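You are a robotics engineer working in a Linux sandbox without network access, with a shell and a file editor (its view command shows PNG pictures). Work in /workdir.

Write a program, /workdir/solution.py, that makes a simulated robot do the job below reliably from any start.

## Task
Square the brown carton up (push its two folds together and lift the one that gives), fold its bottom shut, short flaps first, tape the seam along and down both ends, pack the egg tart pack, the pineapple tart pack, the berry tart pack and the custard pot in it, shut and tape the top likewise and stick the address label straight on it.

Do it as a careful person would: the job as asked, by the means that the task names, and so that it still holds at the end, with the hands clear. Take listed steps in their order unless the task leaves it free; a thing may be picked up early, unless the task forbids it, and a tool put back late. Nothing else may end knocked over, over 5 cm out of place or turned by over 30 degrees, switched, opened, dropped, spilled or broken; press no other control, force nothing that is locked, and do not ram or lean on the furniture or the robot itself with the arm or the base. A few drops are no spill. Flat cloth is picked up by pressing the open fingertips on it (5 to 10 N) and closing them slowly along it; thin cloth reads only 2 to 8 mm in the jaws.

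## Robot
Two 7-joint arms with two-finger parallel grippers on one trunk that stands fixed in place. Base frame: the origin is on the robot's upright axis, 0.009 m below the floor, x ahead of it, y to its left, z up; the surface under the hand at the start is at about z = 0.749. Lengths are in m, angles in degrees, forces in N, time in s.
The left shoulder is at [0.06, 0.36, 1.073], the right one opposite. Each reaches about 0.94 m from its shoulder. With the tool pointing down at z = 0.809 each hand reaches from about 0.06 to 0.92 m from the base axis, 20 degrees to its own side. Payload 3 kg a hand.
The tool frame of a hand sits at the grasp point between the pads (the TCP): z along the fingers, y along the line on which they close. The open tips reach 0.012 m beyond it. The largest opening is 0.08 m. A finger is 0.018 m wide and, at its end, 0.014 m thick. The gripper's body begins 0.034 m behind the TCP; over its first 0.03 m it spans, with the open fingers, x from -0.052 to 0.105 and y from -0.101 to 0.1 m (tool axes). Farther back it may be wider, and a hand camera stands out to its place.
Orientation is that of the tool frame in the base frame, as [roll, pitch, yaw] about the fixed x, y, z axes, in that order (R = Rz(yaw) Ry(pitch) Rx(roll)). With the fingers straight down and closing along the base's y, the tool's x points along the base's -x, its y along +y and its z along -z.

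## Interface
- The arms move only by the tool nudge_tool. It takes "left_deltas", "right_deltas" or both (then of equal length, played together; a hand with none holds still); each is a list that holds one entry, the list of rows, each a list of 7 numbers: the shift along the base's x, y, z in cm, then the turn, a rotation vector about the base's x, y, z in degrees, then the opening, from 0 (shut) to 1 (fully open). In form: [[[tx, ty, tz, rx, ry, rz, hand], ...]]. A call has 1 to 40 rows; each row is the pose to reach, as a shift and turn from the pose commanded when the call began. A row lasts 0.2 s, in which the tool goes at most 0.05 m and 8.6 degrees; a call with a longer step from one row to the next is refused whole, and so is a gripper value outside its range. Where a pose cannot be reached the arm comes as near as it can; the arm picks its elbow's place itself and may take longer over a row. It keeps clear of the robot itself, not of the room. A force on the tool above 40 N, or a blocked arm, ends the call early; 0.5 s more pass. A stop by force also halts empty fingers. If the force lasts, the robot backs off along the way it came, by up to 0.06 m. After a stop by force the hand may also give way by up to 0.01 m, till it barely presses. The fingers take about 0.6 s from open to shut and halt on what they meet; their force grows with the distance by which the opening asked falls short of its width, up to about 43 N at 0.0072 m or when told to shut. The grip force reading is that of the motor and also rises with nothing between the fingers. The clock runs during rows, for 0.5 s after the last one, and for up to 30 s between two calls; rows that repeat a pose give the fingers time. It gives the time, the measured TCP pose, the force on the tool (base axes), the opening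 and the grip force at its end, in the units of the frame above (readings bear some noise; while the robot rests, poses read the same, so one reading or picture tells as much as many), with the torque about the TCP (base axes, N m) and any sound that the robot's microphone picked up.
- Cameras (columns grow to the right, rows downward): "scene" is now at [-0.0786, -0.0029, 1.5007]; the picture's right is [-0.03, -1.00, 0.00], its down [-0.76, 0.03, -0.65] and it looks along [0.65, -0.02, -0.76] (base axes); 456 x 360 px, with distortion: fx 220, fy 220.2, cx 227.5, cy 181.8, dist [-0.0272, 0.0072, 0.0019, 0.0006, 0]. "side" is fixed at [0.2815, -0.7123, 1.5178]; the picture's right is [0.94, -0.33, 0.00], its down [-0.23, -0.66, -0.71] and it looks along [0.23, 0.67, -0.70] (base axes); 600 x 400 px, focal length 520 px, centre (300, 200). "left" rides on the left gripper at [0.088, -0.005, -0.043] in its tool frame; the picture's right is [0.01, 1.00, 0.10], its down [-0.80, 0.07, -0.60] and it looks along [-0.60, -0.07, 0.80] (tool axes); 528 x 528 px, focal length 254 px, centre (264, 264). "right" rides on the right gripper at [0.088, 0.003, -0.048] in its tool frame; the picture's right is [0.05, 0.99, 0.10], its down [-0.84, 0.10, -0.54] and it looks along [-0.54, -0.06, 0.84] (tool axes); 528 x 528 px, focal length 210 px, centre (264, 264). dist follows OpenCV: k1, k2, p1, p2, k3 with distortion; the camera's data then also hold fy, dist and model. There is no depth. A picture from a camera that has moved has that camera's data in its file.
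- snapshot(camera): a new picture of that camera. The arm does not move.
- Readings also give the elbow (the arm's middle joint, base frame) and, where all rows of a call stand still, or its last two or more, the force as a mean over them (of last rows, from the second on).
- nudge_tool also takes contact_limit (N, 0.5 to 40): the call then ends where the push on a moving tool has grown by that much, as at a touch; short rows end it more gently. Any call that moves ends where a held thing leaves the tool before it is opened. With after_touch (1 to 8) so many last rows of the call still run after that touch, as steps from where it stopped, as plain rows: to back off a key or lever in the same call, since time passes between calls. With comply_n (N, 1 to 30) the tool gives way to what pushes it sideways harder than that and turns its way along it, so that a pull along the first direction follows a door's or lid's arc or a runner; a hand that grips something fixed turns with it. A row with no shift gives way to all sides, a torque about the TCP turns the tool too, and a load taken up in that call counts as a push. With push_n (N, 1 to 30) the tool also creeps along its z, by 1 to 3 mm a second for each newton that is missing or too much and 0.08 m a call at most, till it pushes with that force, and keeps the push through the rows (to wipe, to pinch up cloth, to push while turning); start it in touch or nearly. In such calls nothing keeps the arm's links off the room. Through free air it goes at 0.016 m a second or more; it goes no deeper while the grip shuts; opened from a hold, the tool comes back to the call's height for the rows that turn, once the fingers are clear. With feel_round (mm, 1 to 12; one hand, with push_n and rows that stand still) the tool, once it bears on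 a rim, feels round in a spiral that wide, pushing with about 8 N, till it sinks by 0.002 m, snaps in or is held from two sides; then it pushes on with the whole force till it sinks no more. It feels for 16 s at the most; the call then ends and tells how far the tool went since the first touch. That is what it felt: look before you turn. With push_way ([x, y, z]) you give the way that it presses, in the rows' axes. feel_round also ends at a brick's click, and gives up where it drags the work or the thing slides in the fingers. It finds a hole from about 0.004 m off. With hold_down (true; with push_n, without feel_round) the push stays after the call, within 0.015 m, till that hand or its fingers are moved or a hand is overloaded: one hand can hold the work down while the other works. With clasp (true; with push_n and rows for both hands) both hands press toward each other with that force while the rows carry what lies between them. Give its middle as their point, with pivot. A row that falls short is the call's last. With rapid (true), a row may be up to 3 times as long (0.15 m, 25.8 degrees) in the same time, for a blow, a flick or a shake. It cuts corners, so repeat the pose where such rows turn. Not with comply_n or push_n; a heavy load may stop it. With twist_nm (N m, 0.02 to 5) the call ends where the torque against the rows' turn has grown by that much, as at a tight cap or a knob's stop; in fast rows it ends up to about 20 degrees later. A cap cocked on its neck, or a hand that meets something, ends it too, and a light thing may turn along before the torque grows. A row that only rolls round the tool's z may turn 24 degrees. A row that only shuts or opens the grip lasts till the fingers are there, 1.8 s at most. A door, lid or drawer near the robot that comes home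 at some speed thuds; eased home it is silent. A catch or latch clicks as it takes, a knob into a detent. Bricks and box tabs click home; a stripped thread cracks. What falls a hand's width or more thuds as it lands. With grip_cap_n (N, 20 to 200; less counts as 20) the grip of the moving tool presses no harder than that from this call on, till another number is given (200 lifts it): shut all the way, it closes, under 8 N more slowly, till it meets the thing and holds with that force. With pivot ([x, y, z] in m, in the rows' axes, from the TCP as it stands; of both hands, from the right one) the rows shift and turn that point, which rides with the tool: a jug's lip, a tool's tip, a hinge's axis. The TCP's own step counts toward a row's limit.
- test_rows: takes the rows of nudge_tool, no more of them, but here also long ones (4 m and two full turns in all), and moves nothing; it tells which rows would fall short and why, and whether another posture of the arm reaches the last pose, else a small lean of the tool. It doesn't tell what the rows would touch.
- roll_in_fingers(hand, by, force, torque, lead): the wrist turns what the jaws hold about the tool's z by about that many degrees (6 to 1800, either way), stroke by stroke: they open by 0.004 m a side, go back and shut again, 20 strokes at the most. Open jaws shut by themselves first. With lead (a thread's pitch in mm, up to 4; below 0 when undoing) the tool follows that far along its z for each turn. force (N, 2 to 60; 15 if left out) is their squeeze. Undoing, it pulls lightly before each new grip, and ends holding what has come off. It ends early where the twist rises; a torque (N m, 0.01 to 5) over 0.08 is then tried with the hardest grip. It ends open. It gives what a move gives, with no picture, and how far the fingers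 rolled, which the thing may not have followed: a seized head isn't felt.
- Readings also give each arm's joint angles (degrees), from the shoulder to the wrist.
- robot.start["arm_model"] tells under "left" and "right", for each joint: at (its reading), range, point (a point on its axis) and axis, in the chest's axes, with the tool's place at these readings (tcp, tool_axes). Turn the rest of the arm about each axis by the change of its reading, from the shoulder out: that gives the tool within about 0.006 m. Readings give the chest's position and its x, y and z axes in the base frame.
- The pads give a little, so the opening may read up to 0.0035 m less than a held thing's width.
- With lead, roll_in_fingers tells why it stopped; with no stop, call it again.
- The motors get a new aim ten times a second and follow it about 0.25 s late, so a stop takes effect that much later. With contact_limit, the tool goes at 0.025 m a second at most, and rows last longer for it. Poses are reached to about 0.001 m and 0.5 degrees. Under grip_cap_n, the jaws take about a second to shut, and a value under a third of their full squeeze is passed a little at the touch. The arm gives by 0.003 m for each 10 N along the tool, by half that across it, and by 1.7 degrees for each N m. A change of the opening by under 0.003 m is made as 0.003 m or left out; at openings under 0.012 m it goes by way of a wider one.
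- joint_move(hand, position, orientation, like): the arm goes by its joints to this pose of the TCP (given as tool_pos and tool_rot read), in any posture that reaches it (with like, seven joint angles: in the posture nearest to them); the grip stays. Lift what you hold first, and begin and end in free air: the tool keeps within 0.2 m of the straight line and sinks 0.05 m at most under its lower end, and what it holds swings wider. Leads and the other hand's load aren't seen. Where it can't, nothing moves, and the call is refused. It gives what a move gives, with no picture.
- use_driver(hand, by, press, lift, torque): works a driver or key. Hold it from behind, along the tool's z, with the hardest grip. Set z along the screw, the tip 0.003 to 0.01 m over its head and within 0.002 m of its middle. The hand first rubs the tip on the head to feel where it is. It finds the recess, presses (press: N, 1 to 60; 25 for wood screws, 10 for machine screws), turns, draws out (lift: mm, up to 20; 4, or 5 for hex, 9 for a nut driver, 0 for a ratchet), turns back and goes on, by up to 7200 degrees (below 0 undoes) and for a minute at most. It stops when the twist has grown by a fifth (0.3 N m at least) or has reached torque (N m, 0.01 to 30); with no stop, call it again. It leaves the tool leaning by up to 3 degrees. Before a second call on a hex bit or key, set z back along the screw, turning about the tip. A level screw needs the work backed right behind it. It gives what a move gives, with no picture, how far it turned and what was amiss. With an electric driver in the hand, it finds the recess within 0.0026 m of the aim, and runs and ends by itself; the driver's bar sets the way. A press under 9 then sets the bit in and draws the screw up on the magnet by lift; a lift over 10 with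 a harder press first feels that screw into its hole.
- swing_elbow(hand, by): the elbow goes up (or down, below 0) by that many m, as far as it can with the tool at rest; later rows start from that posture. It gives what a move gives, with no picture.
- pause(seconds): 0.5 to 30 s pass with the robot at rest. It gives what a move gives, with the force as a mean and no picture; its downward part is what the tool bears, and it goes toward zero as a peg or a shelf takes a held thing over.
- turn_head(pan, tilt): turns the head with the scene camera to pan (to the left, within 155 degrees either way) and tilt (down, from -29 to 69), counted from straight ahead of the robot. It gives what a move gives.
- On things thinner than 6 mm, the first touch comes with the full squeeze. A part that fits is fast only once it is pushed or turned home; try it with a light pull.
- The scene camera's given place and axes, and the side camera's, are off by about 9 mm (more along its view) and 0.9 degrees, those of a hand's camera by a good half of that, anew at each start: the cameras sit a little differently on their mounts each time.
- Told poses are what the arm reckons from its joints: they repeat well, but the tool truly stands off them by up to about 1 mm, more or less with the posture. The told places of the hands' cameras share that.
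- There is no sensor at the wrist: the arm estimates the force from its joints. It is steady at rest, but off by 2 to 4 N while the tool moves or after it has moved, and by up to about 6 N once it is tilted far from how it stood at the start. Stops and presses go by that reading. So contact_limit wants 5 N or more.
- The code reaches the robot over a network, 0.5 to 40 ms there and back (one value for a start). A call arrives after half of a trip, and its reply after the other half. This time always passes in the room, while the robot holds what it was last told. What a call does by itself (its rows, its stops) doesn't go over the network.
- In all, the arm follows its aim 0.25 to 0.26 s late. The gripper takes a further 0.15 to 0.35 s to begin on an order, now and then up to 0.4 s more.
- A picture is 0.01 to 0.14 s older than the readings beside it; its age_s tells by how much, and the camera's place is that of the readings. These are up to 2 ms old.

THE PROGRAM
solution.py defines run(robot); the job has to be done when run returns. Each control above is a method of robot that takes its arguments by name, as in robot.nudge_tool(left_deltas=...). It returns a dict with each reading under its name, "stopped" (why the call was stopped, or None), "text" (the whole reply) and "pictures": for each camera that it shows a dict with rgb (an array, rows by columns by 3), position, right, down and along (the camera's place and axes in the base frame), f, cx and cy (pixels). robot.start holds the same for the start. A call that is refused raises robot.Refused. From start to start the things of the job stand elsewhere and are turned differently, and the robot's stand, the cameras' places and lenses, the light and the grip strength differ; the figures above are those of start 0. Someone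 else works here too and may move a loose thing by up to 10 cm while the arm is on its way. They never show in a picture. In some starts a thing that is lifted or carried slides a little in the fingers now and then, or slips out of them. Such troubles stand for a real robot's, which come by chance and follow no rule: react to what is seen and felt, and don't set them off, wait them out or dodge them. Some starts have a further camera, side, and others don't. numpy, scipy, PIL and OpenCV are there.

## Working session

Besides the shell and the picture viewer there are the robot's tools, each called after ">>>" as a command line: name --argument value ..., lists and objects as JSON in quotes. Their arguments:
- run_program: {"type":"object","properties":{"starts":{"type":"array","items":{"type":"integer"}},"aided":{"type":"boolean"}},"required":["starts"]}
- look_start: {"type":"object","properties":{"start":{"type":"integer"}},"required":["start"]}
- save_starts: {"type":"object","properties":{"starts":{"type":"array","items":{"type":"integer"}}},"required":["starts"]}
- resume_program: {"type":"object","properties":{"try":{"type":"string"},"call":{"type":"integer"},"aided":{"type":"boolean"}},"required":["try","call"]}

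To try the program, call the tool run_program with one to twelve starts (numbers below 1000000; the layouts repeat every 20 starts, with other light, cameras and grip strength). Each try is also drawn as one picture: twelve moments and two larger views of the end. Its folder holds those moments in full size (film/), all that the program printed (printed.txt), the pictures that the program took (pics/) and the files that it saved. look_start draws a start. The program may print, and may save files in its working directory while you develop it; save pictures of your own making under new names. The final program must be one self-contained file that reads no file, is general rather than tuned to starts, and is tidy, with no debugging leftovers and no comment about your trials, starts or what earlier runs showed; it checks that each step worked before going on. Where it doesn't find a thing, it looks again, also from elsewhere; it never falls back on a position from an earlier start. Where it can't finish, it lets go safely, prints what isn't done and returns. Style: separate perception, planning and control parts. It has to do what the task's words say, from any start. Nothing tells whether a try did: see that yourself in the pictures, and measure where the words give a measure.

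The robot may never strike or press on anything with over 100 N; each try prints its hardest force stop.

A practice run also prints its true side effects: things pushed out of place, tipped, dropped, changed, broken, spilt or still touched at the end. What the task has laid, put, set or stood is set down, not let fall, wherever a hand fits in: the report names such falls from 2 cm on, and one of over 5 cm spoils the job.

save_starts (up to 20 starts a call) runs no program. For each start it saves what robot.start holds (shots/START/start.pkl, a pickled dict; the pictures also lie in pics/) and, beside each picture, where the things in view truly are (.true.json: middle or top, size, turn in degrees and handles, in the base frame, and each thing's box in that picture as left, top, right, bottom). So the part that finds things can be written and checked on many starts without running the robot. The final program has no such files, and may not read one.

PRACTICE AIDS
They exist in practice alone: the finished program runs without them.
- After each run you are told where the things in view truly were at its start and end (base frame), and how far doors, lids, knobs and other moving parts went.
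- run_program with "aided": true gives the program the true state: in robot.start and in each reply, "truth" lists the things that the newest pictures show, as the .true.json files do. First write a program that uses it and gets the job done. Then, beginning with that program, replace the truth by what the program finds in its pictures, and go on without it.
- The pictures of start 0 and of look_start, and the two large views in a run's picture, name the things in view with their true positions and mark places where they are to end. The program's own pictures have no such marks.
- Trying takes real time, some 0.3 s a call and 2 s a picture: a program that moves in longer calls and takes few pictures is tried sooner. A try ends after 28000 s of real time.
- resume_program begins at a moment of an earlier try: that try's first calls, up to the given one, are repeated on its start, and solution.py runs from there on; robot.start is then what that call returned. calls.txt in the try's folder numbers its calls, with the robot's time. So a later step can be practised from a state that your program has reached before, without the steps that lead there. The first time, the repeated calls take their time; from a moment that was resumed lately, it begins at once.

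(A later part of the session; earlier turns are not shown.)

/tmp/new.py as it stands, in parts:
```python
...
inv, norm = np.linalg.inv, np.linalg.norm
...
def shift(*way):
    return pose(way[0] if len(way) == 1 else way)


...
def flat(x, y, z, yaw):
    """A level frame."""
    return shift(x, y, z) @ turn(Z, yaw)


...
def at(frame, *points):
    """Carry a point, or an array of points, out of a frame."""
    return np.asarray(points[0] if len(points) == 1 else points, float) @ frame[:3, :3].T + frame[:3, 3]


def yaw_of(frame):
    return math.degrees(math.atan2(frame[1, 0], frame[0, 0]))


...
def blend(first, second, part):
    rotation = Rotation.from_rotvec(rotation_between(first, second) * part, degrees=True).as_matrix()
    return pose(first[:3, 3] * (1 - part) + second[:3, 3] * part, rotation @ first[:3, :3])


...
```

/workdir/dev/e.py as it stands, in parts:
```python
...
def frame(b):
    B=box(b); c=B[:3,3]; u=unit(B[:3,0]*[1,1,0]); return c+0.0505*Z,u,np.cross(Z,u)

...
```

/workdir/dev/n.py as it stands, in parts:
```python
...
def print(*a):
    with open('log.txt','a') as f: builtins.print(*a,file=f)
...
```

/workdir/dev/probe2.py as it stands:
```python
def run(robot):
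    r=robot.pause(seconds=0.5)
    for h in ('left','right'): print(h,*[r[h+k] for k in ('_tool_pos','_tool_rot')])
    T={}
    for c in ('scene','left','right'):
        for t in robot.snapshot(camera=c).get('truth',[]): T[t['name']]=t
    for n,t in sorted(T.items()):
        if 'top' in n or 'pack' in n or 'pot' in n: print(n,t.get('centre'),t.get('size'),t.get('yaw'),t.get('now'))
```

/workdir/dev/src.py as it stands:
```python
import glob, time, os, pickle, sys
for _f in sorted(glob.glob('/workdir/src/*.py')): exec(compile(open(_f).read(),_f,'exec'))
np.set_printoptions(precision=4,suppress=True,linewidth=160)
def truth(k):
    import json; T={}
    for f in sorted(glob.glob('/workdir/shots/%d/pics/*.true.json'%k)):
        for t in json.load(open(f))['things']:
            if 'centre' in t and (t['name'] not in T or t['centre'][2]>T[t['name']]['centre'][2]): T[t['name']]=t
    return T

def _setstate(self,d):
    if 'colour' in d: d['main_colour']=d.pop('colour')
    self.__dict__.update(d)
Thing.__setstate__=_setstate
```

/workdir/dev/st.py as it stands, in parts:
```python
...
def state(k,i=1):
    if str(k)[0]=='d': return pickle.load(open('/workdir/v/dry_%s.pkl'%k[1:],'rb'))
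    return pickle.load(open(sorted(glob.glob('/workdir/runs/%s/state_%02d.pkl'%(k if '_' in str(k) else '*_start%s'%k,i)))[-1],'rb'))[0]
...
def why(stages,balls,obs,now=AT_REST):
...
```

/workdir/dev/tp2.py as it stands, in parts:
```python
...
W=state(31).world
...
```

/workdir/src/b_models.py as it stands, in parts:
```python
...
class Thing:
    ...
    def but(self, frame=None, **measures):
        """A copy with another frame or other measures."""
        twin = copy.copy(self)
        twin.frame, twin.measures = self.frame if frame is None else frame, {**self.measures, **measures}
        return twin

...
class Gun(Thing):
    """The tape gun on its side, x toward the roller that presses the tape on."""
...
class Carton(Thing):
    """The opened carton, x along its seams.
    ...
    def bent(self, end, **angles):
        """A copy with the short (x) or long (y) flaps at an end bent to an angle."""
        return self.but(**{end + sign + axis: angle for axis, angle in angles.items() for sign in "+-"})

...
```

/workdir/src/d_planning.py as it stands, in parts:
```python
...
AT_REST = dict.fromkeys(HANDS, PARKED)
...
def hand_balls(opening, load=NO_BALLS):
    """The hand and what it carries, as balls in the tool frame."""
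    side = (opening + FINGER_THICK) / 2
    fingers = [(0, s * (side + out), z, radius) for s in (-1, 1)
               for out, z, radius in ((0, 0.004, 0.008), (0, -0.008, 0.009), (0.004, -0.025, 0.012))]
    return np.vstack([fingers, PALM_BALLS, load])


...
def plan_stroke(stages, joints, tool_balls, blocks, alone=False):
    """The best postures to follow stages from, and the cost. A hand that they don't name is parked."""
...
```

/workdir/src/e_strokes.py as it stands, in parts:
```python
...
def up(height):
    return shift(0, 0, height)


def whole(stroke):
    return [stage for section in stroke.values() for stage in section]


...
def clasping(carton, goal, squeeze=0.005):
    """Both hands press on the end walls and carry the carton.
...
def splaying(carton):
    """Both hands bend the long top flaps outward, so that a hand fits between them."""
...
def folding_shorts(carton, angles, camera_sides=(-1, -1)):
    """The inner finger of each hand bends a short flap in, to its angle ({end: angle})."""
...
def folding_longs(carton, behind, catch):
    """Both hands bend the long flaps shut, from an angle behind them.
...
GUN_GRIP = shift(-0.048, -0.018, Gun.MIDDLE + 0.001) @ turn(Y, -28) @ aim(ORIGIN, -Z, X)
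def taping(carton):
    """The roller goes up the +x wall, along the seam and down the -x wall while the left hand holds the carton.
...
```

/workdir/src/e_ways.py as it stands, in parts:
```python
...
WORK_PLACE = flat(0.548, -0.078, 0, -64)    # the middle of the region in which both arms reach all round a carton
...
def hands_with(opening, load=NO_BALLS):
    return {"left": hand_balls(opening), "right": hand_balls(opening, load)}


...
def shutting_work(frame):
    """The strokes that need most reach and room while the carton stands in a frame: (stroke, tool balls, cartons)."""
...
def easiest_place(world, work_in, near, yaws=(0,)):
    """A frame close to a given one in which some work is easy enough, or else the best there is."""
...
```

```bash
cd /workdir; cp solution.py dev/probe2.py; cp bak/final_103.py solution.py; cat src/d_planning.py
```

```text
# ======================================================================================
# Planning: the arms' kinematics, clearance, postures and routes
# ======================================================================================

JOINT_LOW = np.array([-164, -99, -164, 6, -164, -33, -209.0])
JOINT_HIGH = np.array([164, 99, 164, 174, 164, 179, 119.0])
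MIRROR = {"left": -1, "right": 1}
SHOULDER = {"left": np.array([0.06, 0.36, 1.073]), "right": np.array([0.06, -0.36, 1.073])}
UPPER_ARM, FOREARM, ELBOW_OFFSET, WRIST_OFFSET, TOOL_LENGTH = 0.316, 0.384, 0.0825, 0.088, 0.207
LINKS = np.array([(0, 0, 0), (0, 0, 0), (0, 0, UPPER_ARM), (ELBOW_OFFSET, 0, 0), (-ELBOW_OFFSET, 0, FOREARM),
                  (0, 0, 0), (-WRIST_OFFSET, 0, 0)])
PARKED = np.array([-35, -38, 0, 135, 0, 83, -10.0])
AT_REST = dict.fromkeys(HANDS, PARKED)
WIDEST = 0.08          # the largest opening
TIP = 0.012            # the fingertips beyond the TCP
FINGER_HALF = 0.009    # half a finger's width, along the tool's x
FINGER_THICK = 0.014   # along the tool's y
PALM_BALLS = np.array([(0, y, z, 0.023) for y in (-0.08, -0.055, -0.028, 0, 0.028, 0.055, 0.08) for z in (-0.058, -0.088)]
                      + [(0.088, 0, -0.061, 0.021), (0.088, 0, -0.09, 0.018), (0.07, 0, -0.125, 0.03),
                         (-0.036, 0, -0.06, 0.017), (-0.036, 0, -0.09, 0.017), (0, 0.065, -0.125, 0.028)])
ARM_RADII = np.array([0.065, 0.062, 0.062, 0.062, 0.06, 0.06, 0.055, 0.036, 0.036, 0.058, 0.055, 0.05, 0.05, 0.05, 0.048])
ARM_LINKS = 12         # so many of the arm's balls lie behind the wrist
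ROBOT_BLOCKS = [Block(pose(), (-0.3, -0.5, 0), (0.2, 0.5, 0.75)), Block(pose(), (-0.22, -0.1, 0), (-0.02, 0.1, 1.6))]


def hand_balls(opening, load=NO_BALLS):
    """The hand and what it carries, as balls in the tool frame."""
    side = (opening + FINGER_THICK) / 2
    fingers = [(0, s * (side + out), z, radius) for s in (-1, 1)
               for out, z, radius in ((0, 0.004, 0.008), (0, -0.008, 0.009), (0.004, -0.025, 0.012))]
    return np.vstack([fingers, PALM_BALLS, load])


def hand_blocks(tool, opening):
    """The hand as its own camera sees it."""
    fingers = [Block(tool, (-0.013, s * (opening / 2 - 0.004), back), (0.013, s * (opening / 2 + thick), front))
               for s in (-1, 1) for thick, back, front in ((0.02, -0.02, 0.016), (0.034, -0.04, -0.012))]
    return fingers + [Block(tool, (-0.025, -0.1, -0.06), (0.025, 0.1, -0.032))]


def clearance(centres, radii, blocks):
    """The least distance between balls (..., n, 3) and blocks."""
    return np.min([(block.distance(centres) - radii).min(-1) for block in blocks], axis=0)


def path_clearance(poses, balls, blocks):
    """The same for balls that ride with the tool through some poses."""
    return clearance(np.array([at(frame, balls[:, :3]) for frame in poses]), balls[:, 3], blocks).min()


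def spin(axis, angles):
    """Rotation matrices about a coordinate axis; angles in radians."""
    i, j = (axis + 1) % 3, (axis + 2) % 3
    matrices = np.zeros(angles.shape + (3, 3))
    matrices[..., axis, axis] = 1
    matrices[..., i, i] = matrices[..., j, j] = np.cos(angles)
    matrices[..., j, i], matrices[..., i, j] = np.sin(angles), -np.sin(angles)
    return matrices


def forward(hand, joints):
    """For postures (n, 7): the TCP, the tool's axes, and a point on and the axis of each joint."""
    angles, mirror = np.radians(joints), MIRROR[hand]
    point, axes = np.tile(SHOULDER[hand], (len(joints), 1)), np.tile(np.eye(3), (len(joints), 1, 1))
    points, hinges = [], []
    for j, link in enumerate(LINKS):
        point = point + axes @ link
        points.append(point)
        hinges.append(axes[:, :, 1] if j % 2 else mirror * axes[:, :, 2])
        axes = axes @ (spin(1, angles[:, j]) if j % 2 else spin(2, mirror * angles[:, j]))
    return point + TOOL_LENGTH * axes[:, :, 2], axes, np.stack(points, 1), np.stack(hinges, 1)


def tool_pose(hand, joints):
    tcp, axes, _, _ = forward(hand, joints[None])
    return pose(tcp[0], axes[0])


def postures(hand, target, step=3.0):
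    """All postures that reach a pose, one family member for each step of the last joint."""
    mirror = MIRROR[hand]
    q7 = np.radians(np.arange(JOINT_LOW[6], JOINT_HIGH[6], step))
    axes6 = target[:3, :3] @ spin(2, -mirror * q7)
    wrist = at(target, 0, 0, -TOOL_LENGTH) + WRIST_OFFSET * axes6[:, :, 0] - SHOULDER[hand]
    upper, fore = math.hypot(ELBOW_OFFSET, UPPER_ARM), math.hypot(ELBOW_OFFSET, FOREARM)
    found = []
    with np.errstate(invalid="ignore"):
        q4 = (math.atan2(ELBOW_OFFSET, UPPER_ARM) + math.atan2(ELBOW_OFFSET, FOREARM)
              + np.arccos(((wrist ** 2).sum(1) - upper ** 2 - fore ** 2) / (2 * upper * fore)))
        wrist4 = spin(1, -q4) @ (LINKS[2] + LINKS[3]) + LINKS[4]
        wrist6 = np.einsum("nij,ni->nj", axes6, wrist)
        roll = np.arcsin(-wrist6[:, 1] / wrist4[:, 0])
        for q5, s in itertools.product((roll, np.pi - roll), (1, -1)):
            q6 = np.arctan2(wrist4[:, 0] * np.cos(q5), wrist4[:, 2]) - np.arctan2(wrist6[:, 0], wrist6[:, 2])
            axes3 = axes6 @ spin(1, -q6) @ spin(2, -q5) @ spin(1, -q4)
            q1, q3 = np.arctan2(s * axes3[:, 1, 2], s * axes3[:, 0, 2]), np.arctan2(s * axes3[:, 2, 1], -s * axes3[:, 2, 0])
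            found.append(np.column_stack([mirror * q1, s * np.arccos(axes3[:, 2, 2]), mirror * q3, q4, mirror * q5, q6, q7]))
        middle = (JOINT_LOW + JOINT_HIGH) / 2
        joints = wrap(np.degrees(np.vstack(found)) - middle) + middle
        return joints[((joints > JOINT_LOW) & (joints < JOINT_HIGH)).all(1) & (abs(joints[:, 2]) < 110)]


def follow(hand, joints, poses):
    """How the arm follows poses from each of these postures (n, 7): (n, poses, 7), and its worst miss."""
    track, miss = [], np.zeros(len(joints))
    for target in poses:
        for _ in range(3):
            tcp, axes, points, hinges = forward(hand, joints)
            error = np.hstack([target[:3, 3] - tcp, 0.15 * np.cross(axes.transpose(0, 2, 1), target[:3, :3].T).sum(1)])
            jacobian = np.concatenate([np.cross(hinges, tcp[:, None] - points), 0.3 * hinges], 2)
            gain = np.linalg.solve(jacobian.transpose(0, 2, 1) @ jacobian + 1e-4 * np.eye(6), error[..., None])
            joints = joints + np.degrees((jacobian @ gain)[..., 0])
        miss = np.maximum(miss, norm(error, axis=1))
        track.append(joints)
    return np.stack(track, 1), miss


def body_balls(hand, joints, tool_balls):
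    """Centres (..., n, 3) and radii of the balls that stand for an arm and its hand."""
    tcp, axes, points, hinges = forward(hand, joints.reshape(-1, 7))
    shoulder, elbow, wrist = points[:, 0], points[:, 3], points[:, 4]
    upper, fore, elbow_axis, wrist_axis = MIRROR[hand] * hinges[:, 2], MIRROR[hand] * hinges[:, 4], hinges[:, 3], hinges[:, 5]
    arm = [shoulder + 0.12 * upper, shoulder + 0.22 * upper, elbow + 0.045 * elbow_axis, elbow - 0.045 * elbow_axis]
    arm += [wrist - back * fore - out * wrist_axis for back, out in
            ((0.3, 0), (0.23, 0), (0.18, 0.04), (0.12, 0.08), (0.07, 0.09), (0, 0.072), (0, 0.02), (0, 0))]
    arm += [tcp - back * axes[:, :, 2] for back in (0.242, 0.192, 0.142)]
    centres = np.concatenate([np.stack(arm, 1), tcp[:, None] + tool_balls[:, :3] @ axes.transpose(0, 2, 1)], 1)
    return centres.reshape(joints.shape[:-1] + (-1, 3)), np.concatenate([ARM_RADII, tool_balls[:, 3]])


def body_with_shoulder(hand, joints, tool_balls):
    """The same with the housing of the second joint, which juts out on both sides of the column."""
    centres, radii = body_balls(hand, joints, tool_balls)
    jut = 0.09 * forward(hand, joints)[3][:, 1:2]
    return np.concatenate([centres, SHOULDER[hand] + jut, SHOULDER[hand] - jut], 1), np.append(radii, (0.085, 0.085))


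def gap_between(first, second):
    """The least distance between two sets of body balls."""
    (a, a_radii), (b, b_radii) = first, second
    square = (a ** 2).sum(-1)[..., :, None] + (b ** 2).sum(-1)[..., None, :] - 2 * a @ np.swapaxes(b, -1, -2)
    return (np.sqrt(np.maximum(square, 0)) - a_radii[:, None] - b_radii).min((-1, -2))


def column_gap(centres, radii):
    """The least distance of forearm, hand and load from the columns that carry the shoulders."""
    centres, radii = centres[..., 6:, :], radii[6:]
    gaps = []
    for shoulder in SHOULDER.values():
        way = centres - shoulder
        way[..., 2] = np.maximum(way[..., 2], 0)
        gaps.append((norm(way, axis=-1) - radii - 0.11).min(-1))
    return np.minimum(*gaps)


def shortfall(value, wanted):
    """0 where a margin is as large as wanted, 1 where it is used up, and growing from there."""
    return np.maximum(1 - value / wanted, 0) ** 2


def rate_postures(hand, poses, now, tool_balls, blocks):
    """Postures to start a stroke in, best first: their tracks and costs (under 1 is feasible)."""
    starts = postures(hand, poses[0])
    if len(starts) < 30:
        starts = postures(hand, poses[0], 0.7)
    if not len(starts):
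        return np.zeros((0, len(poses), 7)), np.zeros(0)
    tracks, miss = follow(hand, starts, poses)
    margins = np.minimum(tracks - JOINT_LOW, JOINT_HIGH - tracks)
    margins[..., 3] = np.minimum(tracks[..., 3] - 35, 2 * (JOINT_HIGH[3] - tracks[..., 3]))
    centres, radii = body_balls(hand, tracks, tool_balls)
    links = clearance(centres[..., :ARM_LINKS, :], radii[:ARM_LINKS], blocks + ROBOT_BLOCKS).min(1)
    jerk = abs(np.diff(tracks, axis=1, prepend=tracks[:, :1])).max((1, 2))
    risks = (0.8 * shortfall(margins.min((1, 2)) - 4, 22), shortfall(links, 0.05), miss * 500, shortfall(45 - jerk, 25),
             shortfall(column_gap(centres, radii).min(1), 0.05), 0.6 * shortfall(abs(tracks[..., 5]).min(1), 40))
    costs = norm(risks, axis=0) + 0.0005 * abs(tracks[..., 1:3]).max(1).sum(1) + 0.0003 * abs(starts - now).sum(1)
    order = np.argsort(costs)
    return tracks[order], costs[order]


def plan_stroke(stages, joints, tool_balls, blocks, alone=False):
    """The best postures to follow stages from, and the cost. A hand that they don't name is parked."""
    rows = subdivide(stages, 0.04, 10)
    rated = {hand: rate_postures(hand, rows[hand], joints[hand], tool_balls[hand], blocks) for hand in rows}
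    if not all(len(costs) for _, costs in rated.values()):
        return None, math.inf
    if alone:
        return {hand: rated[hand][0][0, 0] for hand in rows}, max(rated[hand][1][0] for hand in rows)
    options = {}
    for hand in HANDS:
        tracks, costs = rated.get(hand, (PARKED[None, None], np.zeros(1)))
        count = max(1, int((costs < costs[0] + 0.7).sum()))
        picks = np.unique((np.linspace(0, 1, 16) ** 2 * (count - 1)).astype(int))
        options[hand] = [(tracks[i, 0], costs[i], body_with_shoulder(hand, tracks[i], tool_balls[hand])) for i in picks]
    best = None, math.inf
    for left, right in itertools.product(options["left"], options["right"]):
        cost = norm([left[1], right[1], shortfall(gap_between(left[2], right[2]).min() + 0.015, 0.08)], 4)
        if cost < best[1]:
            best = {hand: start for hand, start in zip(HANDS, (left[0], right[0])) if hand in rows}, cost
    return best


def arms_gap(joints, tool_balls):
    return gap_between(*(body_balls(hand, joints[hand], tool_balls[hand]) for hand in HANDS))


def plan_route(hand, start, goal, tool_balls, other_arm, blocks, caution):
    """Postures that lead from start to goal in straight joint moves, or None.

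    They keep margins from the things, the columns and the other arm; only close to its ends a route may be as tight
    as these are. A caution under 1 lessens the margins.
    """
    def room(joints):
        body = body_balls(hand, joints, tool_balls)
        return np.column_stack([clearance(*body, blocks + ROBOT_BLOCKS), column_gap(*body), gap_between(body, other_arm)])

    def free(joints):
        tight = [room_there - 0.003 + 0.001 * caution ** 2 * abs(joints - end).max(1, keepdims=True)
                 for end, room_there in zip(ends, room_at_ends)]
        return (room(joints) >= np.minimum(np.minimum(*tight), caution * np.array([0.035, 0.035, 0.1]))).all(1)

    def leg_is_free(i, j):
        return free(np.linspace(nodes[i], nodes[j], int(abs(nodes[i] - nodes[j]).max() / 2.5) + 2)).all()

    ends = np.array([start, goal])
    room_at_ends, nodes = room(ends), ends
    if leg_is_free(0, 1):
        return [goal]
    raised = [follow(hand, end[None], [shift(0, 0, 0.04 * k) @ tool_pose(hand, end) for k in range(1, 7)])[0][0, 1::2]
              for end in ends]
    random = np.random.default_rng(0)
    mixes = random.dirichlet((1, 1, 0.7), 90) @ [start, goal, PARKED] + random.normal(0, 18, (90, 7))
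    extra = np.clip(np.vstack(raised + [PARKED, mixes]), JOINT_LOW + 6, JOINT_HIGH - 6)
    nodes = np.vstack([ends, extra[free(extra) & (extra[:, 3] > 45)]])
    lengths = norm((nodes[:, None] - nodes) * (1, 1, 1, 1, 0.6, 0.6, 0.4), axis=2) + 20
    checked = set()
    while True:
        total, previous = dijkstra(lengths, indices=1, return_predecessors=True)
        if math.isinf(total[0]):
            return None
        way = [0]
        while way[-1] != 1:
            way.append(previous[way[-1]])
        for i, j in zip(way, way[1:]):
            if (i, j) not in checked and not leg_is_free(i, j):
                lengths[i, j] = lengths[j, i] = 0
                break
            checked.add((i, j))
        else:
            return list(nodes[way[1:]])


def short_legs(hand, start, goal):
    """Split a straight joint move into legs on which the tool keeps close to a straight line."""
    tcp = forward(hand, np.linspace(start, goal, 11))[0]
    stray = norm(tcp - np.linspace(tcp[0], tcp[-1], 11), axis=1).max()
    if stray < 0.1 and tcp[:, 2].min() > min(tcp[0, 2], tcp[-1, 2]) - 0.02 and abs(goal - start).max() < 110:
        return [goal]
    middle = (start + goal) / 2
    return short_legs(hand, start, middle) + short_legs(hand, middle, goal)
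```

```bash
cd /workdir; cat src/e_ways.py; cat dev/dr; cat dev/dry.py
```

```text
# ======================================================================================
# Planning: where to work, how to take hold, and where to set things aside
# ======================================================================================

WORK_PLACE = flat(0.548, -0.078, 0, -64)    # the middle of the region in which both arms reach all round a carton
EASY_STRETCH = 0.825                        # further from its shoulder, an arm cannot reach over the carton
WRIST_BALLS = np.array([(0, 0, -back, 0.05) for back in (0.142, 0.192, 0.242)])


def swept(stroke, tool_balls, cartons=()):
    """The space near the table that the hands pass through and that these cartons take, as balls."""
    space = np.vstack([carry_balls(frame, np.vstack([tool_balls[hand], WRIST_BALLS]))
                       for hand, poses in subdivide(whole(stroke), 0.015, 8).items() for frame in poses]
                      + [carton.balls() for carton in cartons])
    return space[space[:, 2] - space[:, 3] < 1.03]


def room_in(space, blocks):
    return clearance(space[:, :3], space[:, 3], blocks) if len(space) else math.inf


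def stretch_to(places):
    """How far places lie, seen from above, from the nearer shoulder."""
    return np.min([norm((places - shoulder)[:, :2], axis=1) for shoulder in SHOULDER.values()], axis=0)


class Claim:
    """The space that coming work takes: balls that it sweeps, and the carton wherever it comes to stand."""

    def __init__(self, balls=NO_BALLS, cartons=()):
        self.balls, self.blocks = balls, [block for carton in cartons for block in carton.blocks()]

    def bars_hand(self, thing, offsets):
        """Whether the carton would keep a hand from taking the thing, were that shifted by these offsets."""
        if not self.blocks:
            return np.zeros(len(offsets), bool)
        balls = hand_balls(opening_for(thing), WRIST_BALLS)
        hands = [np.vstack([carry_balls(up(height) @ thing.frame @ grip, balls) for height in (0, 0.07)])
                 for grip in list(filter(fit_for_packing, grips(thing)[:8])) or grips(thing)[:1]]
        cramped = [clearance(offsets[:, None] + hand[:, :3], hand[:, 3], self.blocks) < 0.011 for hand in hands]
        return np.all(cramped, axis=0) | (stretch_to(offsets + thing.frame[:3, 3]) > EASY_STRETCH)

    def covers(self, thing):
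        return room_in(self.balls, thing.blocks()) < 0.003 or self.bars_hand(thing, ORIGIN[None])[0]

    @functools.lru_cache(maxsize=8)
    def _room_map(self, level):
        free = np.ones(TABLE_GRID.shape[:2], bool)
        free[-1, -1] = False
        for x, y, _, radius in self.balls[self.balls[:, 2] - self.balls[:, 3] < level]:
            free &= np.hypot(TABLE_GRID[..., 0] - x, TABLE_GRID[..., 1] - y) > radius
        return ndimage.distance_transform_edt(free) * CELL

    def room_below(self, level, centres, radii):
        """How far groups of balls lie, seen from above, from what is swept under a level."""
        cells = np.moveaxis(centres - TABLE_GRID[0, 0], -1, 0)[:2] / CELL
        return (ndimage.map_coordinates(self._room_map(round(level, 4)), cells, order=1) - radii).min(-1)


def ways_to_rest(thing, grip):
    """The frames over the origin in which a thing that is held so may be set down, each with the turn that it takes."""
    yaw, rest, most = yaw_of(thing.frame), thing.rests()[0], 180
    if isinstance(thing, Gun):
        return [(turn(Z, option), abs(wrap(option - yaw))) for option in range(-45, 61, 15)]
    if not fit_for_standing(grip):    # it is laid down again, with its lid toward the robot
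        yaw, rest, most = -90, thing.rests()[1], 90
    elif grip[2, 2] > -cos(35):       # the hand is to lean toward the robot
        yaw = -math.degrees(math.atan2(grip[1, 2], grip[0, 2]))
    return [(turn(Z, yaw + more) @ rest, abs(more)) for more in range(-most, most, 30)]


def free_places(world, thing, needed, wanted):
    """Frames for a held thing on the bare table, outside the claim that is needed; best outside the wanted one, and near."""
    spots = TABLE_GRID[::2, ::2].reshape(-1, 3) + world.height * Z
    spots, rated = spots[(spots[:, 0] > 0.3) & (spots[:, 0] < 0.9)], []
    for rest, turning in ways_to_rest(thing, dict(world.held.values())[thing]):
        turned = thing.but(rest)
        centres, radii = turned.balls()[:, :3], turned.balls()[:, 3]
        level = world.height + (centres[:, 2] + radii).max() + 0.012
        cells = spots[world.table.distance(spots[:, None] + centres[centres[:, 2] - radii < 0.01] - 0.3 * Z).max(1) < -0.02]
        balls = cells[:, None] + centres, radii
        leeway, elbow_room = needed.room_below(level, *balls), clearance(*balls, world.obstacles(thing)[1:])
        unwanted = (wanted.room_below(level, *balls) < 0.015) + 2 * wanted.bars_hand(turned, cells)
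        stretch = stretch_to(cells)
        costs = (norm(cells - thing.frame[:3, 3], axis=1) + turning / 900 + unwanted
                 + 0.7 * shortfall(elbow_room, 0.05) + 2 * shortfall(leeway, 0.025) + 0.3 * (cells[:, 0] > 0.82)
                 + shortfall(stretch - 0.3, 0.15) + shortfall(EASY_STRETCH - stretch, 0.04))
        top = world.height + max(block.corners()[:, 2].max() for block in turned.blocks())
        free = (needed.room_below(top + 0.004, *balls) > 0.01) & (elbow_room > 0.012) & ~needed.bars_hand(turned, cells)
        rated += [(cost, shift(cell) @ rest) for cost, cell in zip(costs[free], cells[free])]
    return [frame for _, frame in sorted(rated, key=lambda option: option[0])]


def hands_with(opening, load=NO_BALLS):
    return {"left": hand_balls(opening), "right": hand_balls(opening, load)}


def difficulty(stroke, tool_balls, obstacles, cartons=()):
    """How hard a stroke is to reach, and to keep clear of the obstacles on the table (under 1 is feasible)."""
    tightness = shortfall(room_in(swept(stroke, tool_balls, cartons), obstacles[1:]), 0.02)
    return tightness if tightness >= 1 else max(tightness, plan_stroke(whole(stroke), AT_REST, tool_balls, obstacles)[1])


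def shutting_work(frame):
    """The strokes that need most reach and room while the carton stands in a frame: (stroke, tool balls, cartons)."""
    with_gun = hands_with(0.03, Gun().but(inv(GUN_GRIP)).balls())
    taped = Carton().but(frame, tip=-180).bent("bottom", x=90, y=90)
    upright = taped.but(tip=-360).bent("top", y=-60)
    rolls = {"first": clasping(taped.but(tip=-90), taped)["leave"], "second": clasping(taped, taped.but(tip=-270))["near"]}
    return [(rolls, hands_with(0.04), []), (taping(taped), with_gun, [taped]), (taping(upright), with_gun, []),
            (splaying(upright), hands_with(0.06), [upright]), (folding_longs(upright, -62, True), hands_with(0.02), [])]


def turning_work(lying_frame, frame):
    """The same for rolling it, when it lies on its side in another frame."""
    tube = Carton().but(lying_frame)
    taped = tube.but(frame, tip=-180).bent("bottom", x=90, y=90)
    return [(clasping(start, goal), hands_with(0.04), carry_path(start, goal, 0)[::3])
            for start, goal in ((tube, tube.but(frame, tip=-180)), (taped, taped.but(lying_frame, tip=-270)))]


def tipping_work(lying_frame, frame):
    lying = Carton().but(lying_frame, tip=-270).bent("bottom", x=90, y=90)
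    upright = lying.but(frame, tip=-360)
    return [(tipping(lying, upright), hands_with(0.04), tipping_path(lying, upright)[::3]),
            (clasping(lying, lying), hands_with(0.06), [])]


def easiest_place(world, work_in, near, yaws=(0,)):
    """A frame close to a given one in which some work is easy enough, or else the best there is."""
    best = math.inf, near
    for x, y, yaw in sorted(itertools.product((0, 0.015, -0.015, -0.03), (0, -0.02, 0.02, -0.04, -0.06), yaws),
                            key=lambda option: norm(np.array(option) * (1, 1, 0.002))):
        frame = near @ flat(x, y, 0, yaw)
        cost = shortfall(-world.table.distance(at(frame, 0, 0, -0.3)) - 0.08, 0.06)
        for stroke, balls, cartons in work_in(frame):
            if cost < best[0]:
                cost = max(cost, difficulty(stroke, balls, world.fixed + world.label.blocks(), cartons))
        if cost < best[0] - 0.03:
            best = cost, frame
        if cost < 0.55:
            break
    return best[1]


def choose_work_places(world):
    """Where the carton is to stand, where to lie, from where to be tipped up, and the claim of the work there."""
    standing = easiest_place(world, shutting_work, up(world.height) @ WORK_PLACE)
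    lying = easiest_place(world, lambda frame: turning_work(frame, standing), standing @ shift(0, 0.03, 0), (0, -10, -20))
    tipped = easiest_place(world, lambda frame: tipping_work(frame, standing), lying, (0, 10, 20))
    work = shutting_work(standing) + turning_work(lying, standing) + tipping_work(tipped, standing)
    claim = Claim(np.vstack([swept(*part) for part in work]), [cartons[0] for *_, cartons in work if cartons])
    return standing, lying, tipped, claim


def choose_grip(world, thing, joints, obstacles):
    """The free hand, grip and opening with which a thing is best taken from between obstacles, or None."""
    options, candidates = [], grips(thing)
    for (rank, grip), opening in itertools.product(enumerate(candidates), opening_for(thing) - np.array([0, 0.006])):
        way_up = [up(height) @ thing.frame @ grip for height in (0, 0.015, 0.04, 0.09)]
        room = path_clearance(way_up, hand_balls(opening, WRIST_BALLS), obstacles)
        if room > 0.001:
            awkward = (rank / len(candidates) + 0.8 * (not fit_for_packing(grip)) + (not fit_for_standing(grip))
                       + 30 * (opening_for(thing) - opening))
            options.append((shortfall(room, 0.007) + awkward, grip, opening))
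    best = 9, None
    for cost, grip, opening in sorted(options, key=lambda option: option[0]):
        for hand in ["right"] if thing is world.gun else HANDS:
            if cost < best[0] and hand not in world.held:
                stages = whole(setting_down(hand, thing.frame @ grip))
                reach = plan_stroke(stages, joints, hands_with(opening), world.obstacles(), alone=True)[1]
                if reach < 0.97 and cost + reach < best[0]:
                    best = cost + reach, (hand, grip, opening)
    return best[1]


def label_spot(carton, heading):
    """On the near long flap, the label's long side along the seam."""
    return carton.deck() @ shift(0, -0.037, 0) @ turn(Z, 0 if heading > 0 else 180)


def choose_label_hold(world, carton):
    """The hold on the label, and the hand's slope at the feeder, with the carton standing so; or None."""
    obstacles = [block for block in world.fixed if block is not world.feeder]
    for limit, square, slope, side, camera_side in itertools.product((0.5, 0.9), (90, 75, 60), (28, 42), (1, -1), (-1, 1)):
        hold = side * square, side * camera_side
        peel = peeling(world.label, hold, slope)
        if (room_in(swept(peel, {"right": PALM_BALLS}), [world.feeder]) > 0.004
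                and difficulty(peel, hands_with(0.04), obstacles + carton.blocks()) < limit
                and difficulty(sticking(label_spot(carton, hold[0]), hold, 10), hands_with(0.03), obstacles) < limit):
            return hold, slope
    return None


def choose_label_place(world, gun_at_home):
    """The shut carton, turned so that the label can be laid on it, and clear of the place where the gun belongs."""
    gun_space = np.vstack([gun_at_home.balls(), swept(setting_down("right", gun_at_home.frame @ GUN_GRIP), hands_with(0.05))])
    options = []
    for x, y, yaw in itertools.product((0.56, 0.52, 0.6, 0.48), (-0.05, -0.01, 0.03, 0.07), (-22, -10, -34)):
        goal = world.carton.but(flat(x, y, world.height, yaw))
        if room_in(gun_space, goal.blocks()) > 0.012:
            options.append((norm([x - 0.56, y + 0.04, (yaw + 22) / 400]), goal))
    for _, goal in sorted(options, key=lambda option: option[0]):
        if (difficulty(clasping(world.carton, goal), hands_with(0.06), world.fixed, carry_path(world.carton, goal, 0)) < 0.7
                and choose_label_hold(world, goal)):
            return goal
    raise Trouble("there is no place to label the carton in")


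#!/bin/bash
# dev/dr starts... : offline dry runs, 2 at a time
cd /workdir/dev; export OMP_NUM_THREADS=1 OPENBLAS_NUM_THREADS=1; printf "%s\n" "$@" | xargs -P2 -n1 python3 dryrun.py 2>&1 | tail -40 | cut -c1-700cat: dev/dry.py: No such file or directory
```

```bash
cd /workdir/dev; cat dryrun.py; ls ../v/dry_*.pkl | tr '\n' ' '; cat > marg.py <<'E'
from st import *
import sys
rng=np.random.default_rng(0)
for k in sys.argv[1:]:
    job=state(k); W=job.world
    wp=easiest_place(W, shutting_work, up(W.height) @ WORK_PLACE)
    out=[]
    for n in range(14):
        f=wp@flat(*rng.uniform(-.012,.012,2),0,rng.uniform(-3,3)) if n else wp
        row=[]
        for stroke,balls,cartons in shutting_work(f)[1:3]:
            balls={'left':hand_balls(.068),'right':hand_balls(.02,Gun().but(inv(GUN_GRIP)).balls())}
            row.append(plan_stroke(whole(stroke),AT_REST,balls,W.fixed)[1])
        out.append(row)
    out=np.array(out); print(k,(1000*(inv(WORK_PLACE)@wp)[:2,3]).round(),'h%.3f'%W.height,out[0].round(2),'max',out.max(0).round(2),flush=True)
E
export OMP_NUM_THREADS=1 OPENBLAS_NUM_THREADS=1; (python3 marg.py 38 51 31 & python3 marg.py 52 44 56; wait)
```

```text
"""offline whole-job planning test from saved states: dryrun.py run_dir[:first] ..."""
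from src import *
import src, traceback
V=os.environ.get('V')
class Fake:
    class Refused(Exception): pass
    def __init__(s,job): s.job=job; a=job.arms; s.q=a.joints(); s.cmd=dict(a.aim); s.w={h:a.width(h) for h in HANDS}; s.t=0; s.notes=[]
    def where(s):
        fr=[f for f in traceback.extract_stack() if 'g_job' in f.filename][-1]; return fr.name+':'+fr.line.replace('arms.','').replace('stroke','').replace('self.','').replace('"','')[:22]
    def read(s):
        r={'stopped':None,'heard':'rip, '*9+'snap'*('[stage]' in s.where() or 'cut' in s.where())}; w=s.where()
        for h in HANDS:
            r[h+'_tool_pos']=s.cmd[h][:3,3]; r[h+'_tool_rot']=Rotation.from_matrix(s.cmd[h][:3,:3]).as_euler('xyz',degrees=True)
            r[h+'_joint angles']=s.q[h]; r[h+'_gripper_width']=s.w[h]; r[h+'_grip_force']=9; r[h+'_wrist_force']=20*unit((s.cmd[h]-s.cmd[OTHER[h]])[:3,3])*('squeeze' in w or '[carry' in w or '[lower' in w)
        return r
    def check(s,h,Q,travel):
        W=s.job.world; C,R=body_balls(h,Q,hand_balls(s.w[h],W.load(h))); w=s.where()
        obs=[('fixed%d'%i,[b]) for i,b in enumerate(W.fixed) if (i or travel) and not (i==2 and 'peel' in w)]+[(t.name[:3],t.blocks()) for t in W.loose()+[W.carton]*(travel or 'take' in w or 'set_down' in w) if not (('take' in w or 'set_down' in w) and t is s.job.cur)]
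        for n,B in obs:
            c=clearance(C,R,B).min()
            if c<-.001: s.notes.append('%s-%s%.0f@%s'%(h[0],n,1000*c,w))
    def nudge_tool(s,**a):
        for h in HANDS:
            if h+'_deltas' in a:
                rows=np.array(a[h+'_deltas'][0]); P=[pose(s.cmd[h][:3,3]+r[:3]/100,Rotation.from_rotvec(r[3:6],degrees=True).as_matrix()@s.cmd[h][:3,:3]) for r in rows]
                Q,miss=follow(h,s.q[h][None],P); Q=Q[0]; m=np.minimum(Q-JOINT_LOW,JOINT_HIGH-Q).min()
                if miss[0]>.002 or m<2: s.notes.append('%s-reach%.0f,%.0f@%s'%(h[0],1000*miss[0],m,s.where()))
                s.q[h],s.cmd[h],s.w[h]=Q[-1],P[-1],rows[-1,6]*WIDEST; W=s.job.world
                for t in W.loose()+[t for t,_ in W.held.values() if t is not W.label]:
                    if s.job.hand_with(t)==h or min(b.distance(P[-1][:3,3]) for b in t.blocks())<0: s.w[h]=max(s.w[h],t['width'])
                s.check(h,Q,False)
        s.t+=.2*len(rows)+.5; return s.read()
    def joint_move(s,hand,like,**a):
        s.check(hand,np.linspace(s.q[hand],like,20),True); s.q[hand]=np.array(like); s.cmd[hand]=tool_pose(hand,s.q[hand]); s.t+=2; return s.read()
    def pause(s,seconds): s.t+=seconds; return s.read()
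Eyes.views=lambda s,c:[]; Eyes.still_there=lambda *a,**k:True; src.recognise=lambda *a,**k:True
src.fits_best=lambda *a:True; src.taped_length=lambda v,f,l:l
for n in ('measure_hold',): setattr(Eyes,n,lambda *a,**k:False)
t0_,s0_=Worker.take,Worker.set_down
def take(s,t,*a,**k): s.cur=t; return t0_(s,t,*a,**k)
def set_down(s,t,f,*a,**k): s.cur=t; s.arms.robot.notes.append('>'+t.name[:3]); return s0_(s,t,f,*a,**k)
Worker.take,Worker.set_down=take,set_down
u0_=Arms.plan
def plan(s,st,alone=False):
    r=u0_(s,st,alone)
    if not alone and r[1]>.75 and any(f.name=='reach' for f in traceback.extract_stack()[-3:]): s.robot.notes.append('COST%.2f'%r[1])
    return r
Arms.plan=plan
def dry(name,first=1):
    old,_,T=pickle.load(open('/workdir/runs/%s/state_%02d.pkl'%(name,first),'rb')); t0=time.time()
    class R: start=old.arms.reading
    job=Job(R); 
    for k,v in vars(job.world).items(): vars(old.world).setdefault(k,v)
    vars(job).update(vars(old)); job.arms.robot=F=Fake(job); job.cur=None; out=name
    if first==1 and not os.environ.get('KEEP'): 
        job.eyes.survey=lambda:0; job.survey(); del job.eyes.survey; out+=' W%s L%s%.0f'%((1000*at(inv(WORK_PLACE),job.work_place[:3,3])[:2]).round(),(1000*at(inv(job.work_place),job.lying_place[:3,3])[:2]).round(),yaw_of(job.lying_place))+" T%.0f,%.0f"%(1000*apart(job.tipping_place,job.lying_place)[0],yaw_of(job.tipping_place))
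    for i,(n,step) in enumerate(job.steps()+[('clear',job.clear_up)]):
        if i>=first:
            t1=time.time()
            try: step()
            except Trouble as e: F.notes.append('TROUBLE %s <%s>'%(e,' '.join(f.name for f in traceback.extract_tb(e.__traceback__)[1:]))); i=-i
            if time.time()-t1>12: F.notes.append('%ds'%(time.time()-t1))
            if F.notes: out+=' |%d '%abs(i)+' '.join(dict.fromkeys(F.notes)); F.notes=[]
            if i<0: break
    print(out,'t%d (%ds)'%(F.t,time.time()-t0),flush=True); job.arms.robot=None; pickle.dump(job,open('/workdir/v/dry_%s.pkl'%name.split('start')[1],'wb'))
if __name__=='__main__':
    for a in sys.argv[1:]:
        a=a.split(':'); dry(a[0] if '_' in a[0] else sorted(glob.glob('/workdir/runs/*_start%s/state_01.pkl'%a[0]))[-1].split('/')[-2],*map(int,a[1:]))
../v/dry_0.pkl ../v/dry_1.pkl ../v/dry_10.pkl ../v/dry_1054.pkl ../v/dry_11.pkl ../v/dry_13.pkl ../v/dry_1506.pkl ../v/dry_16.pkl ../v/dry_2.pkl ../v/dry_20.pkl ../v/dry_21.pkl ../v/dry_22.pkl ../v/dry_23.pkl ../v/dry_24.pkl ../v/dry_25.pkl ../v/dry_26.pkl ../v/dry_27.pkl ../v/dry_28.pkl ../v/dry_29.pkl ../v/dry_3.pkl ../v/dry_30.pkl ../v/dry_31.pkl ../v/dry_32.pkl ../v/dry_34.pkl ../v/dry_35.pkl ../v/dry_36.pkl ../v/dry_37.pkl ../v/dry_38.pkl ../v/dry_39.pkl ../v/dry_4.pkl ../v/dry_40.pkl ../v/dry_41.pkl ../v/dry_42.pkl ../v/dry_43.pkl ../v/dry_44.pkl ../v/dry_4444.pkl ../v/dry_46.pkl ../v/dry_47.pkl ../v/dry_48.pkl ../v/dry_49.pkl ../v/dry_5.pkl ../v/dry_51.pkl ../v/dry_52.pkl ../v/dry_54.pkl ../v/dry_56.pkl ../v/dry_59.pkl ../v/dry_6.pkl ../v/dry_6131.pkl ../v/dry_62.pkl ../v/dry_7.pkl ../v/dry_74.pkl ../v/dry_7729.pkl ../v/dry_79.pkl ../v/dry_8.pkl ../v/dry_9.pkl ../v/dry_x20.pkl ../v/dry_x27.pkl 38 [  0. -60.] h0.747 [0.71 0.72] max [1.19 0.89]
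52 [15.  0.] h0.734 [0.59 0.57] max [0.77 0.57]
44 [ 15. -20.] h0.742 [0.59 0.56] max [0.63 0.58]
51 [ 15. -40.] h0.732 [0.52 0.54] max [0.79 0.62]
56 [15.  0.] h0.736 [0.57 0.56] max [0.8  0.59]
31 [15.  0.] h0.733 [0.57 0.57] max [0.8  0.59]
```

```bash
cd /workdir/dev; cat > shove.py <<'E'
from st import *
job=state('d48'); W=job.world; wp=job.work_place; print(wp[:2,3],yaw_of(wp))
def T(c,g):
    s=clasping(c,g); return why(whole(s),hands_with(.06),W.fixed)
c0=Carton().but(flat(.533,-.106,W.height,-48),tip=-360).bent('bottom',x=90,y=90).bent('top',x=65,y=5)
def goal(c,part=1):
    f=wp@shift(0,at(inv(wp),c.frame[:3,3])[1],0); return c.but(blend(c.frame,f,part))
print(at(inv(wp),c0.frame[:3,3]))
for p in (1,.5,0): print(p,T(c0,goal(c0,p)))
print('longs',why(whole(folding_longs(c0,-7,True)),hands_with(.02),W.fixed))
for dy in (-.04,0,.04):
  for yaw in (-20,-12,-6,0,6,12,20):
    c=c0.but(wp@flat(0,dy,0,yaw)); print(dy,yaw,T(c,goal(c)),'| longs %.2f'%plan_stroke(whole(folding_longs(c,-62,True)),AT_REST,hands_with(.02),W.fixed)[1],
      'shorts %.2f'%min(plan_stroke(whole(folding_shorts(c,{-1:120,1:120},s)),AT_REST,hands_with(.08),W.fixed)[1] for s in itertools.product((-1,1),repeat=2)),'splay %.2f'%plan_stroke(whole(splaying(c)),AT_REST,hands_with(.06),W.fixed)[1],flush=True)
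E
python3 shove.py
```

```text
[ 0.5546 -0.0915] -64.0
[ 0.0036 -0.0258  0.    ]
1 2.35 l[j5=-173@2/12 link19 col85 miss0] r[j4=79@0/12 link123 col265 miss0] gap243@4
0.5 2.34 l[j5=-173@2/11 link19 col85 miss0] r[j4=79@0/11 link123 col292 miss0] gap243@4
0 2.34 l[j5=-173@2/11 link21 col87 miss0] r[j4=79@0/11 link123 col318 miss0] gap243@4
longs 0.30 l[j2=72@32/36 link209 col249 miss0] r[j2=77@32/36 link184 col200 miss0] gap24@13
-0.04 -20 0.19 l[j5=145@7/12 link159 col156 miss0] r[j2=41@9/12 link153 col186 miss0] gap243@7 | longs 0.59 shorts 0.20 splay 0.32
-0.04 -12 0.19 l[j5=145@8/12 link176 col156 miss0] r[j2=42@9/12 link157 col216 miss0] gap241@6 | longs 0.53 shorts 0.21 splay 0.24
-0.04 -6 0.19 l[j5=145@7/11 link165 col156 miss0] r[j2=42@8/11 link152 col237 miss0] gap243@6 | longs 0.44 shorts 0.21 splay 0.23
-0.04 0 0.20 l[j5=145@4/11 link172 col156 miss0] r[j2=41@2/11 link153 col257 miss0] gap243@4 | longs 0.36 shorts 0.21 splay 0.22
-0.04 6 0.65 l[j5=156@4/11 link148 col133 miss0] r[j2=45@2/11 link153 col257 miss0] gap243@6 | longs 0.32 shorts 0.20 splay 0.21
-0.04 12 1.55 l[j5=167@2/12 link74 col118 miss0] r[j2=49@2/12 link143 col257 miss0] gap241@6 | longs 0.30 shorts 0.20 splay 0.21
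-0.04 20 inf | longs 0.30 shorts 0.20 splay 0.20
0 -20 0.17 l[j5=139@7/12 link159 col184 miss0] r[j2=46@9/12 link147 col206 miss0] gap243@7 | longs 0.58 shorts 0.17 splay 1.38
0 -12 0.13 l[j5=138@8/12 link193 col184 miss0] r[j2=46@9/12 link151 col237 miss0] gap241@6 | longs 0.44 shorts 0.19 splay 0.33
0 -6 0.13 l[j5=138@7/11 link181 col184 miss0] r[j2=46@8/11 link147 col258 miss0] gap243@6 | longs 0.33 shorts 0.20 splay 0.23
0 0 0.13 l[j5=139@4/11 link169 col184 miss0] r[j2=46@2/11 link148 col279 miss0] gap243@4 | longs 0.31 shorts 0.20 splay 0.22
0 6 0.34 l[j5=150@4/11 link164 col158 miss0] r[j2=50@2/11 link138 col279 miss0] gap243@6 | longs 0.30 shorts 0.20 splay 0.21
0 12 1.00 l[j5=161@4/12 link140 col139 miss0] r[j4=78@0/12 link120 col279 miss0] gap241@6 | longs 0.29 shorts 0.20 splay 0.21
0 20 inf | longs 0.28 shorts 0.20 splay 0.20
0.04 -20 0.19 l[j5=135@8/12 link152 col213 miss0] r[j2=51@9/12 link132 col227 miss0] gap243@7 | longs 1.84 shorts 0.14 splay 15.03
0.04 -12 0.14 l[j5=131@8/12 link194 col213 miss0] r[j2=51@9/12 link131 col260 miss0] gap241@6 | longs 0.59 shorts 0.18 splay 2.98
0.04 -6 0.14 l[j5=132@7/11 link198 col213 miss0] r[j2=51@8/11 link132 col280 miss0] gap243@6 | longs 0.36 shorts 0.18 splay 0.53
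0.04 0 0.14 l[j5=133@4/11 link187 col213 miss0] r[j2=51@8/11 link132 col301 miss0] gap243@4 | longs 0.30 shorts 0.20 splay 0.23
0.04 6 0.18 l[j5=143@4/11 link183 col185 miss0] r[j4=77@0/11 link113 col301 miss0] gap243@6 | longs 0.29 shorts 0.20 splay 0.21
0.04 12 0.60 l[j5=155@4/12 link157 col163 miss0] r[j4=64@0/12 link90 col301 miss0] gap241@6 | longs 0.28 shorts 0.20 splay 0.20
0.04 20 2.01 l[j5=169@2/12 link23 col145 miss0] r[j4=35@0/12 link38 col317 miss1] gap243@6 | longs 0.28 shorts 0.20 splay 0.19
```

```bash
cd /workdir/dev; cat > shove2.py <<'E'
from st import *
job=state('d48'); W=job.world; wp=job.work_place
c0=Carton().but(flat(.533,-.106,W.height,-48),tip=-360).bent('bottom',x=90,y=90).bent('top',x=85,y=52)
B={'left':hand_balls(.068),'right':hand_balls(.02,Gun().but(inv(GUN_GRIP)).balls())}
for dy in (-.03,0,.03):
  print(dy,[ '%d:%.2f'%(yaw,plan_stroke(whole(taping(c0.but(wp@flat(0,dy,0,yaw)))),AT_REST,B,W.fixed)[1]) for yaw in (-20,-12,-6,0,6,12,16,20,28)])
E
python3 shove2.py
```

```text
-0.03 ['-20:1.39', '-12:0.68', '-6:0.60', '0:0.55', '6:0.58', '12:0.62', '16:0.62', '20:0.61', '28:0.81']
0 ['-20:2.26', '-12:0.92', '-6:0.59', '0:0.56', '6:0.54', '12:0.62', '16:0.63', '20:0.65', '28:0.79']
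0.03 ['-20:3.27', '-12:1.51', '-6:0.74', '0:0.54', '6:0.57', '12:0.59', '16:0.65', '20:0.72', '28:0.86']
```

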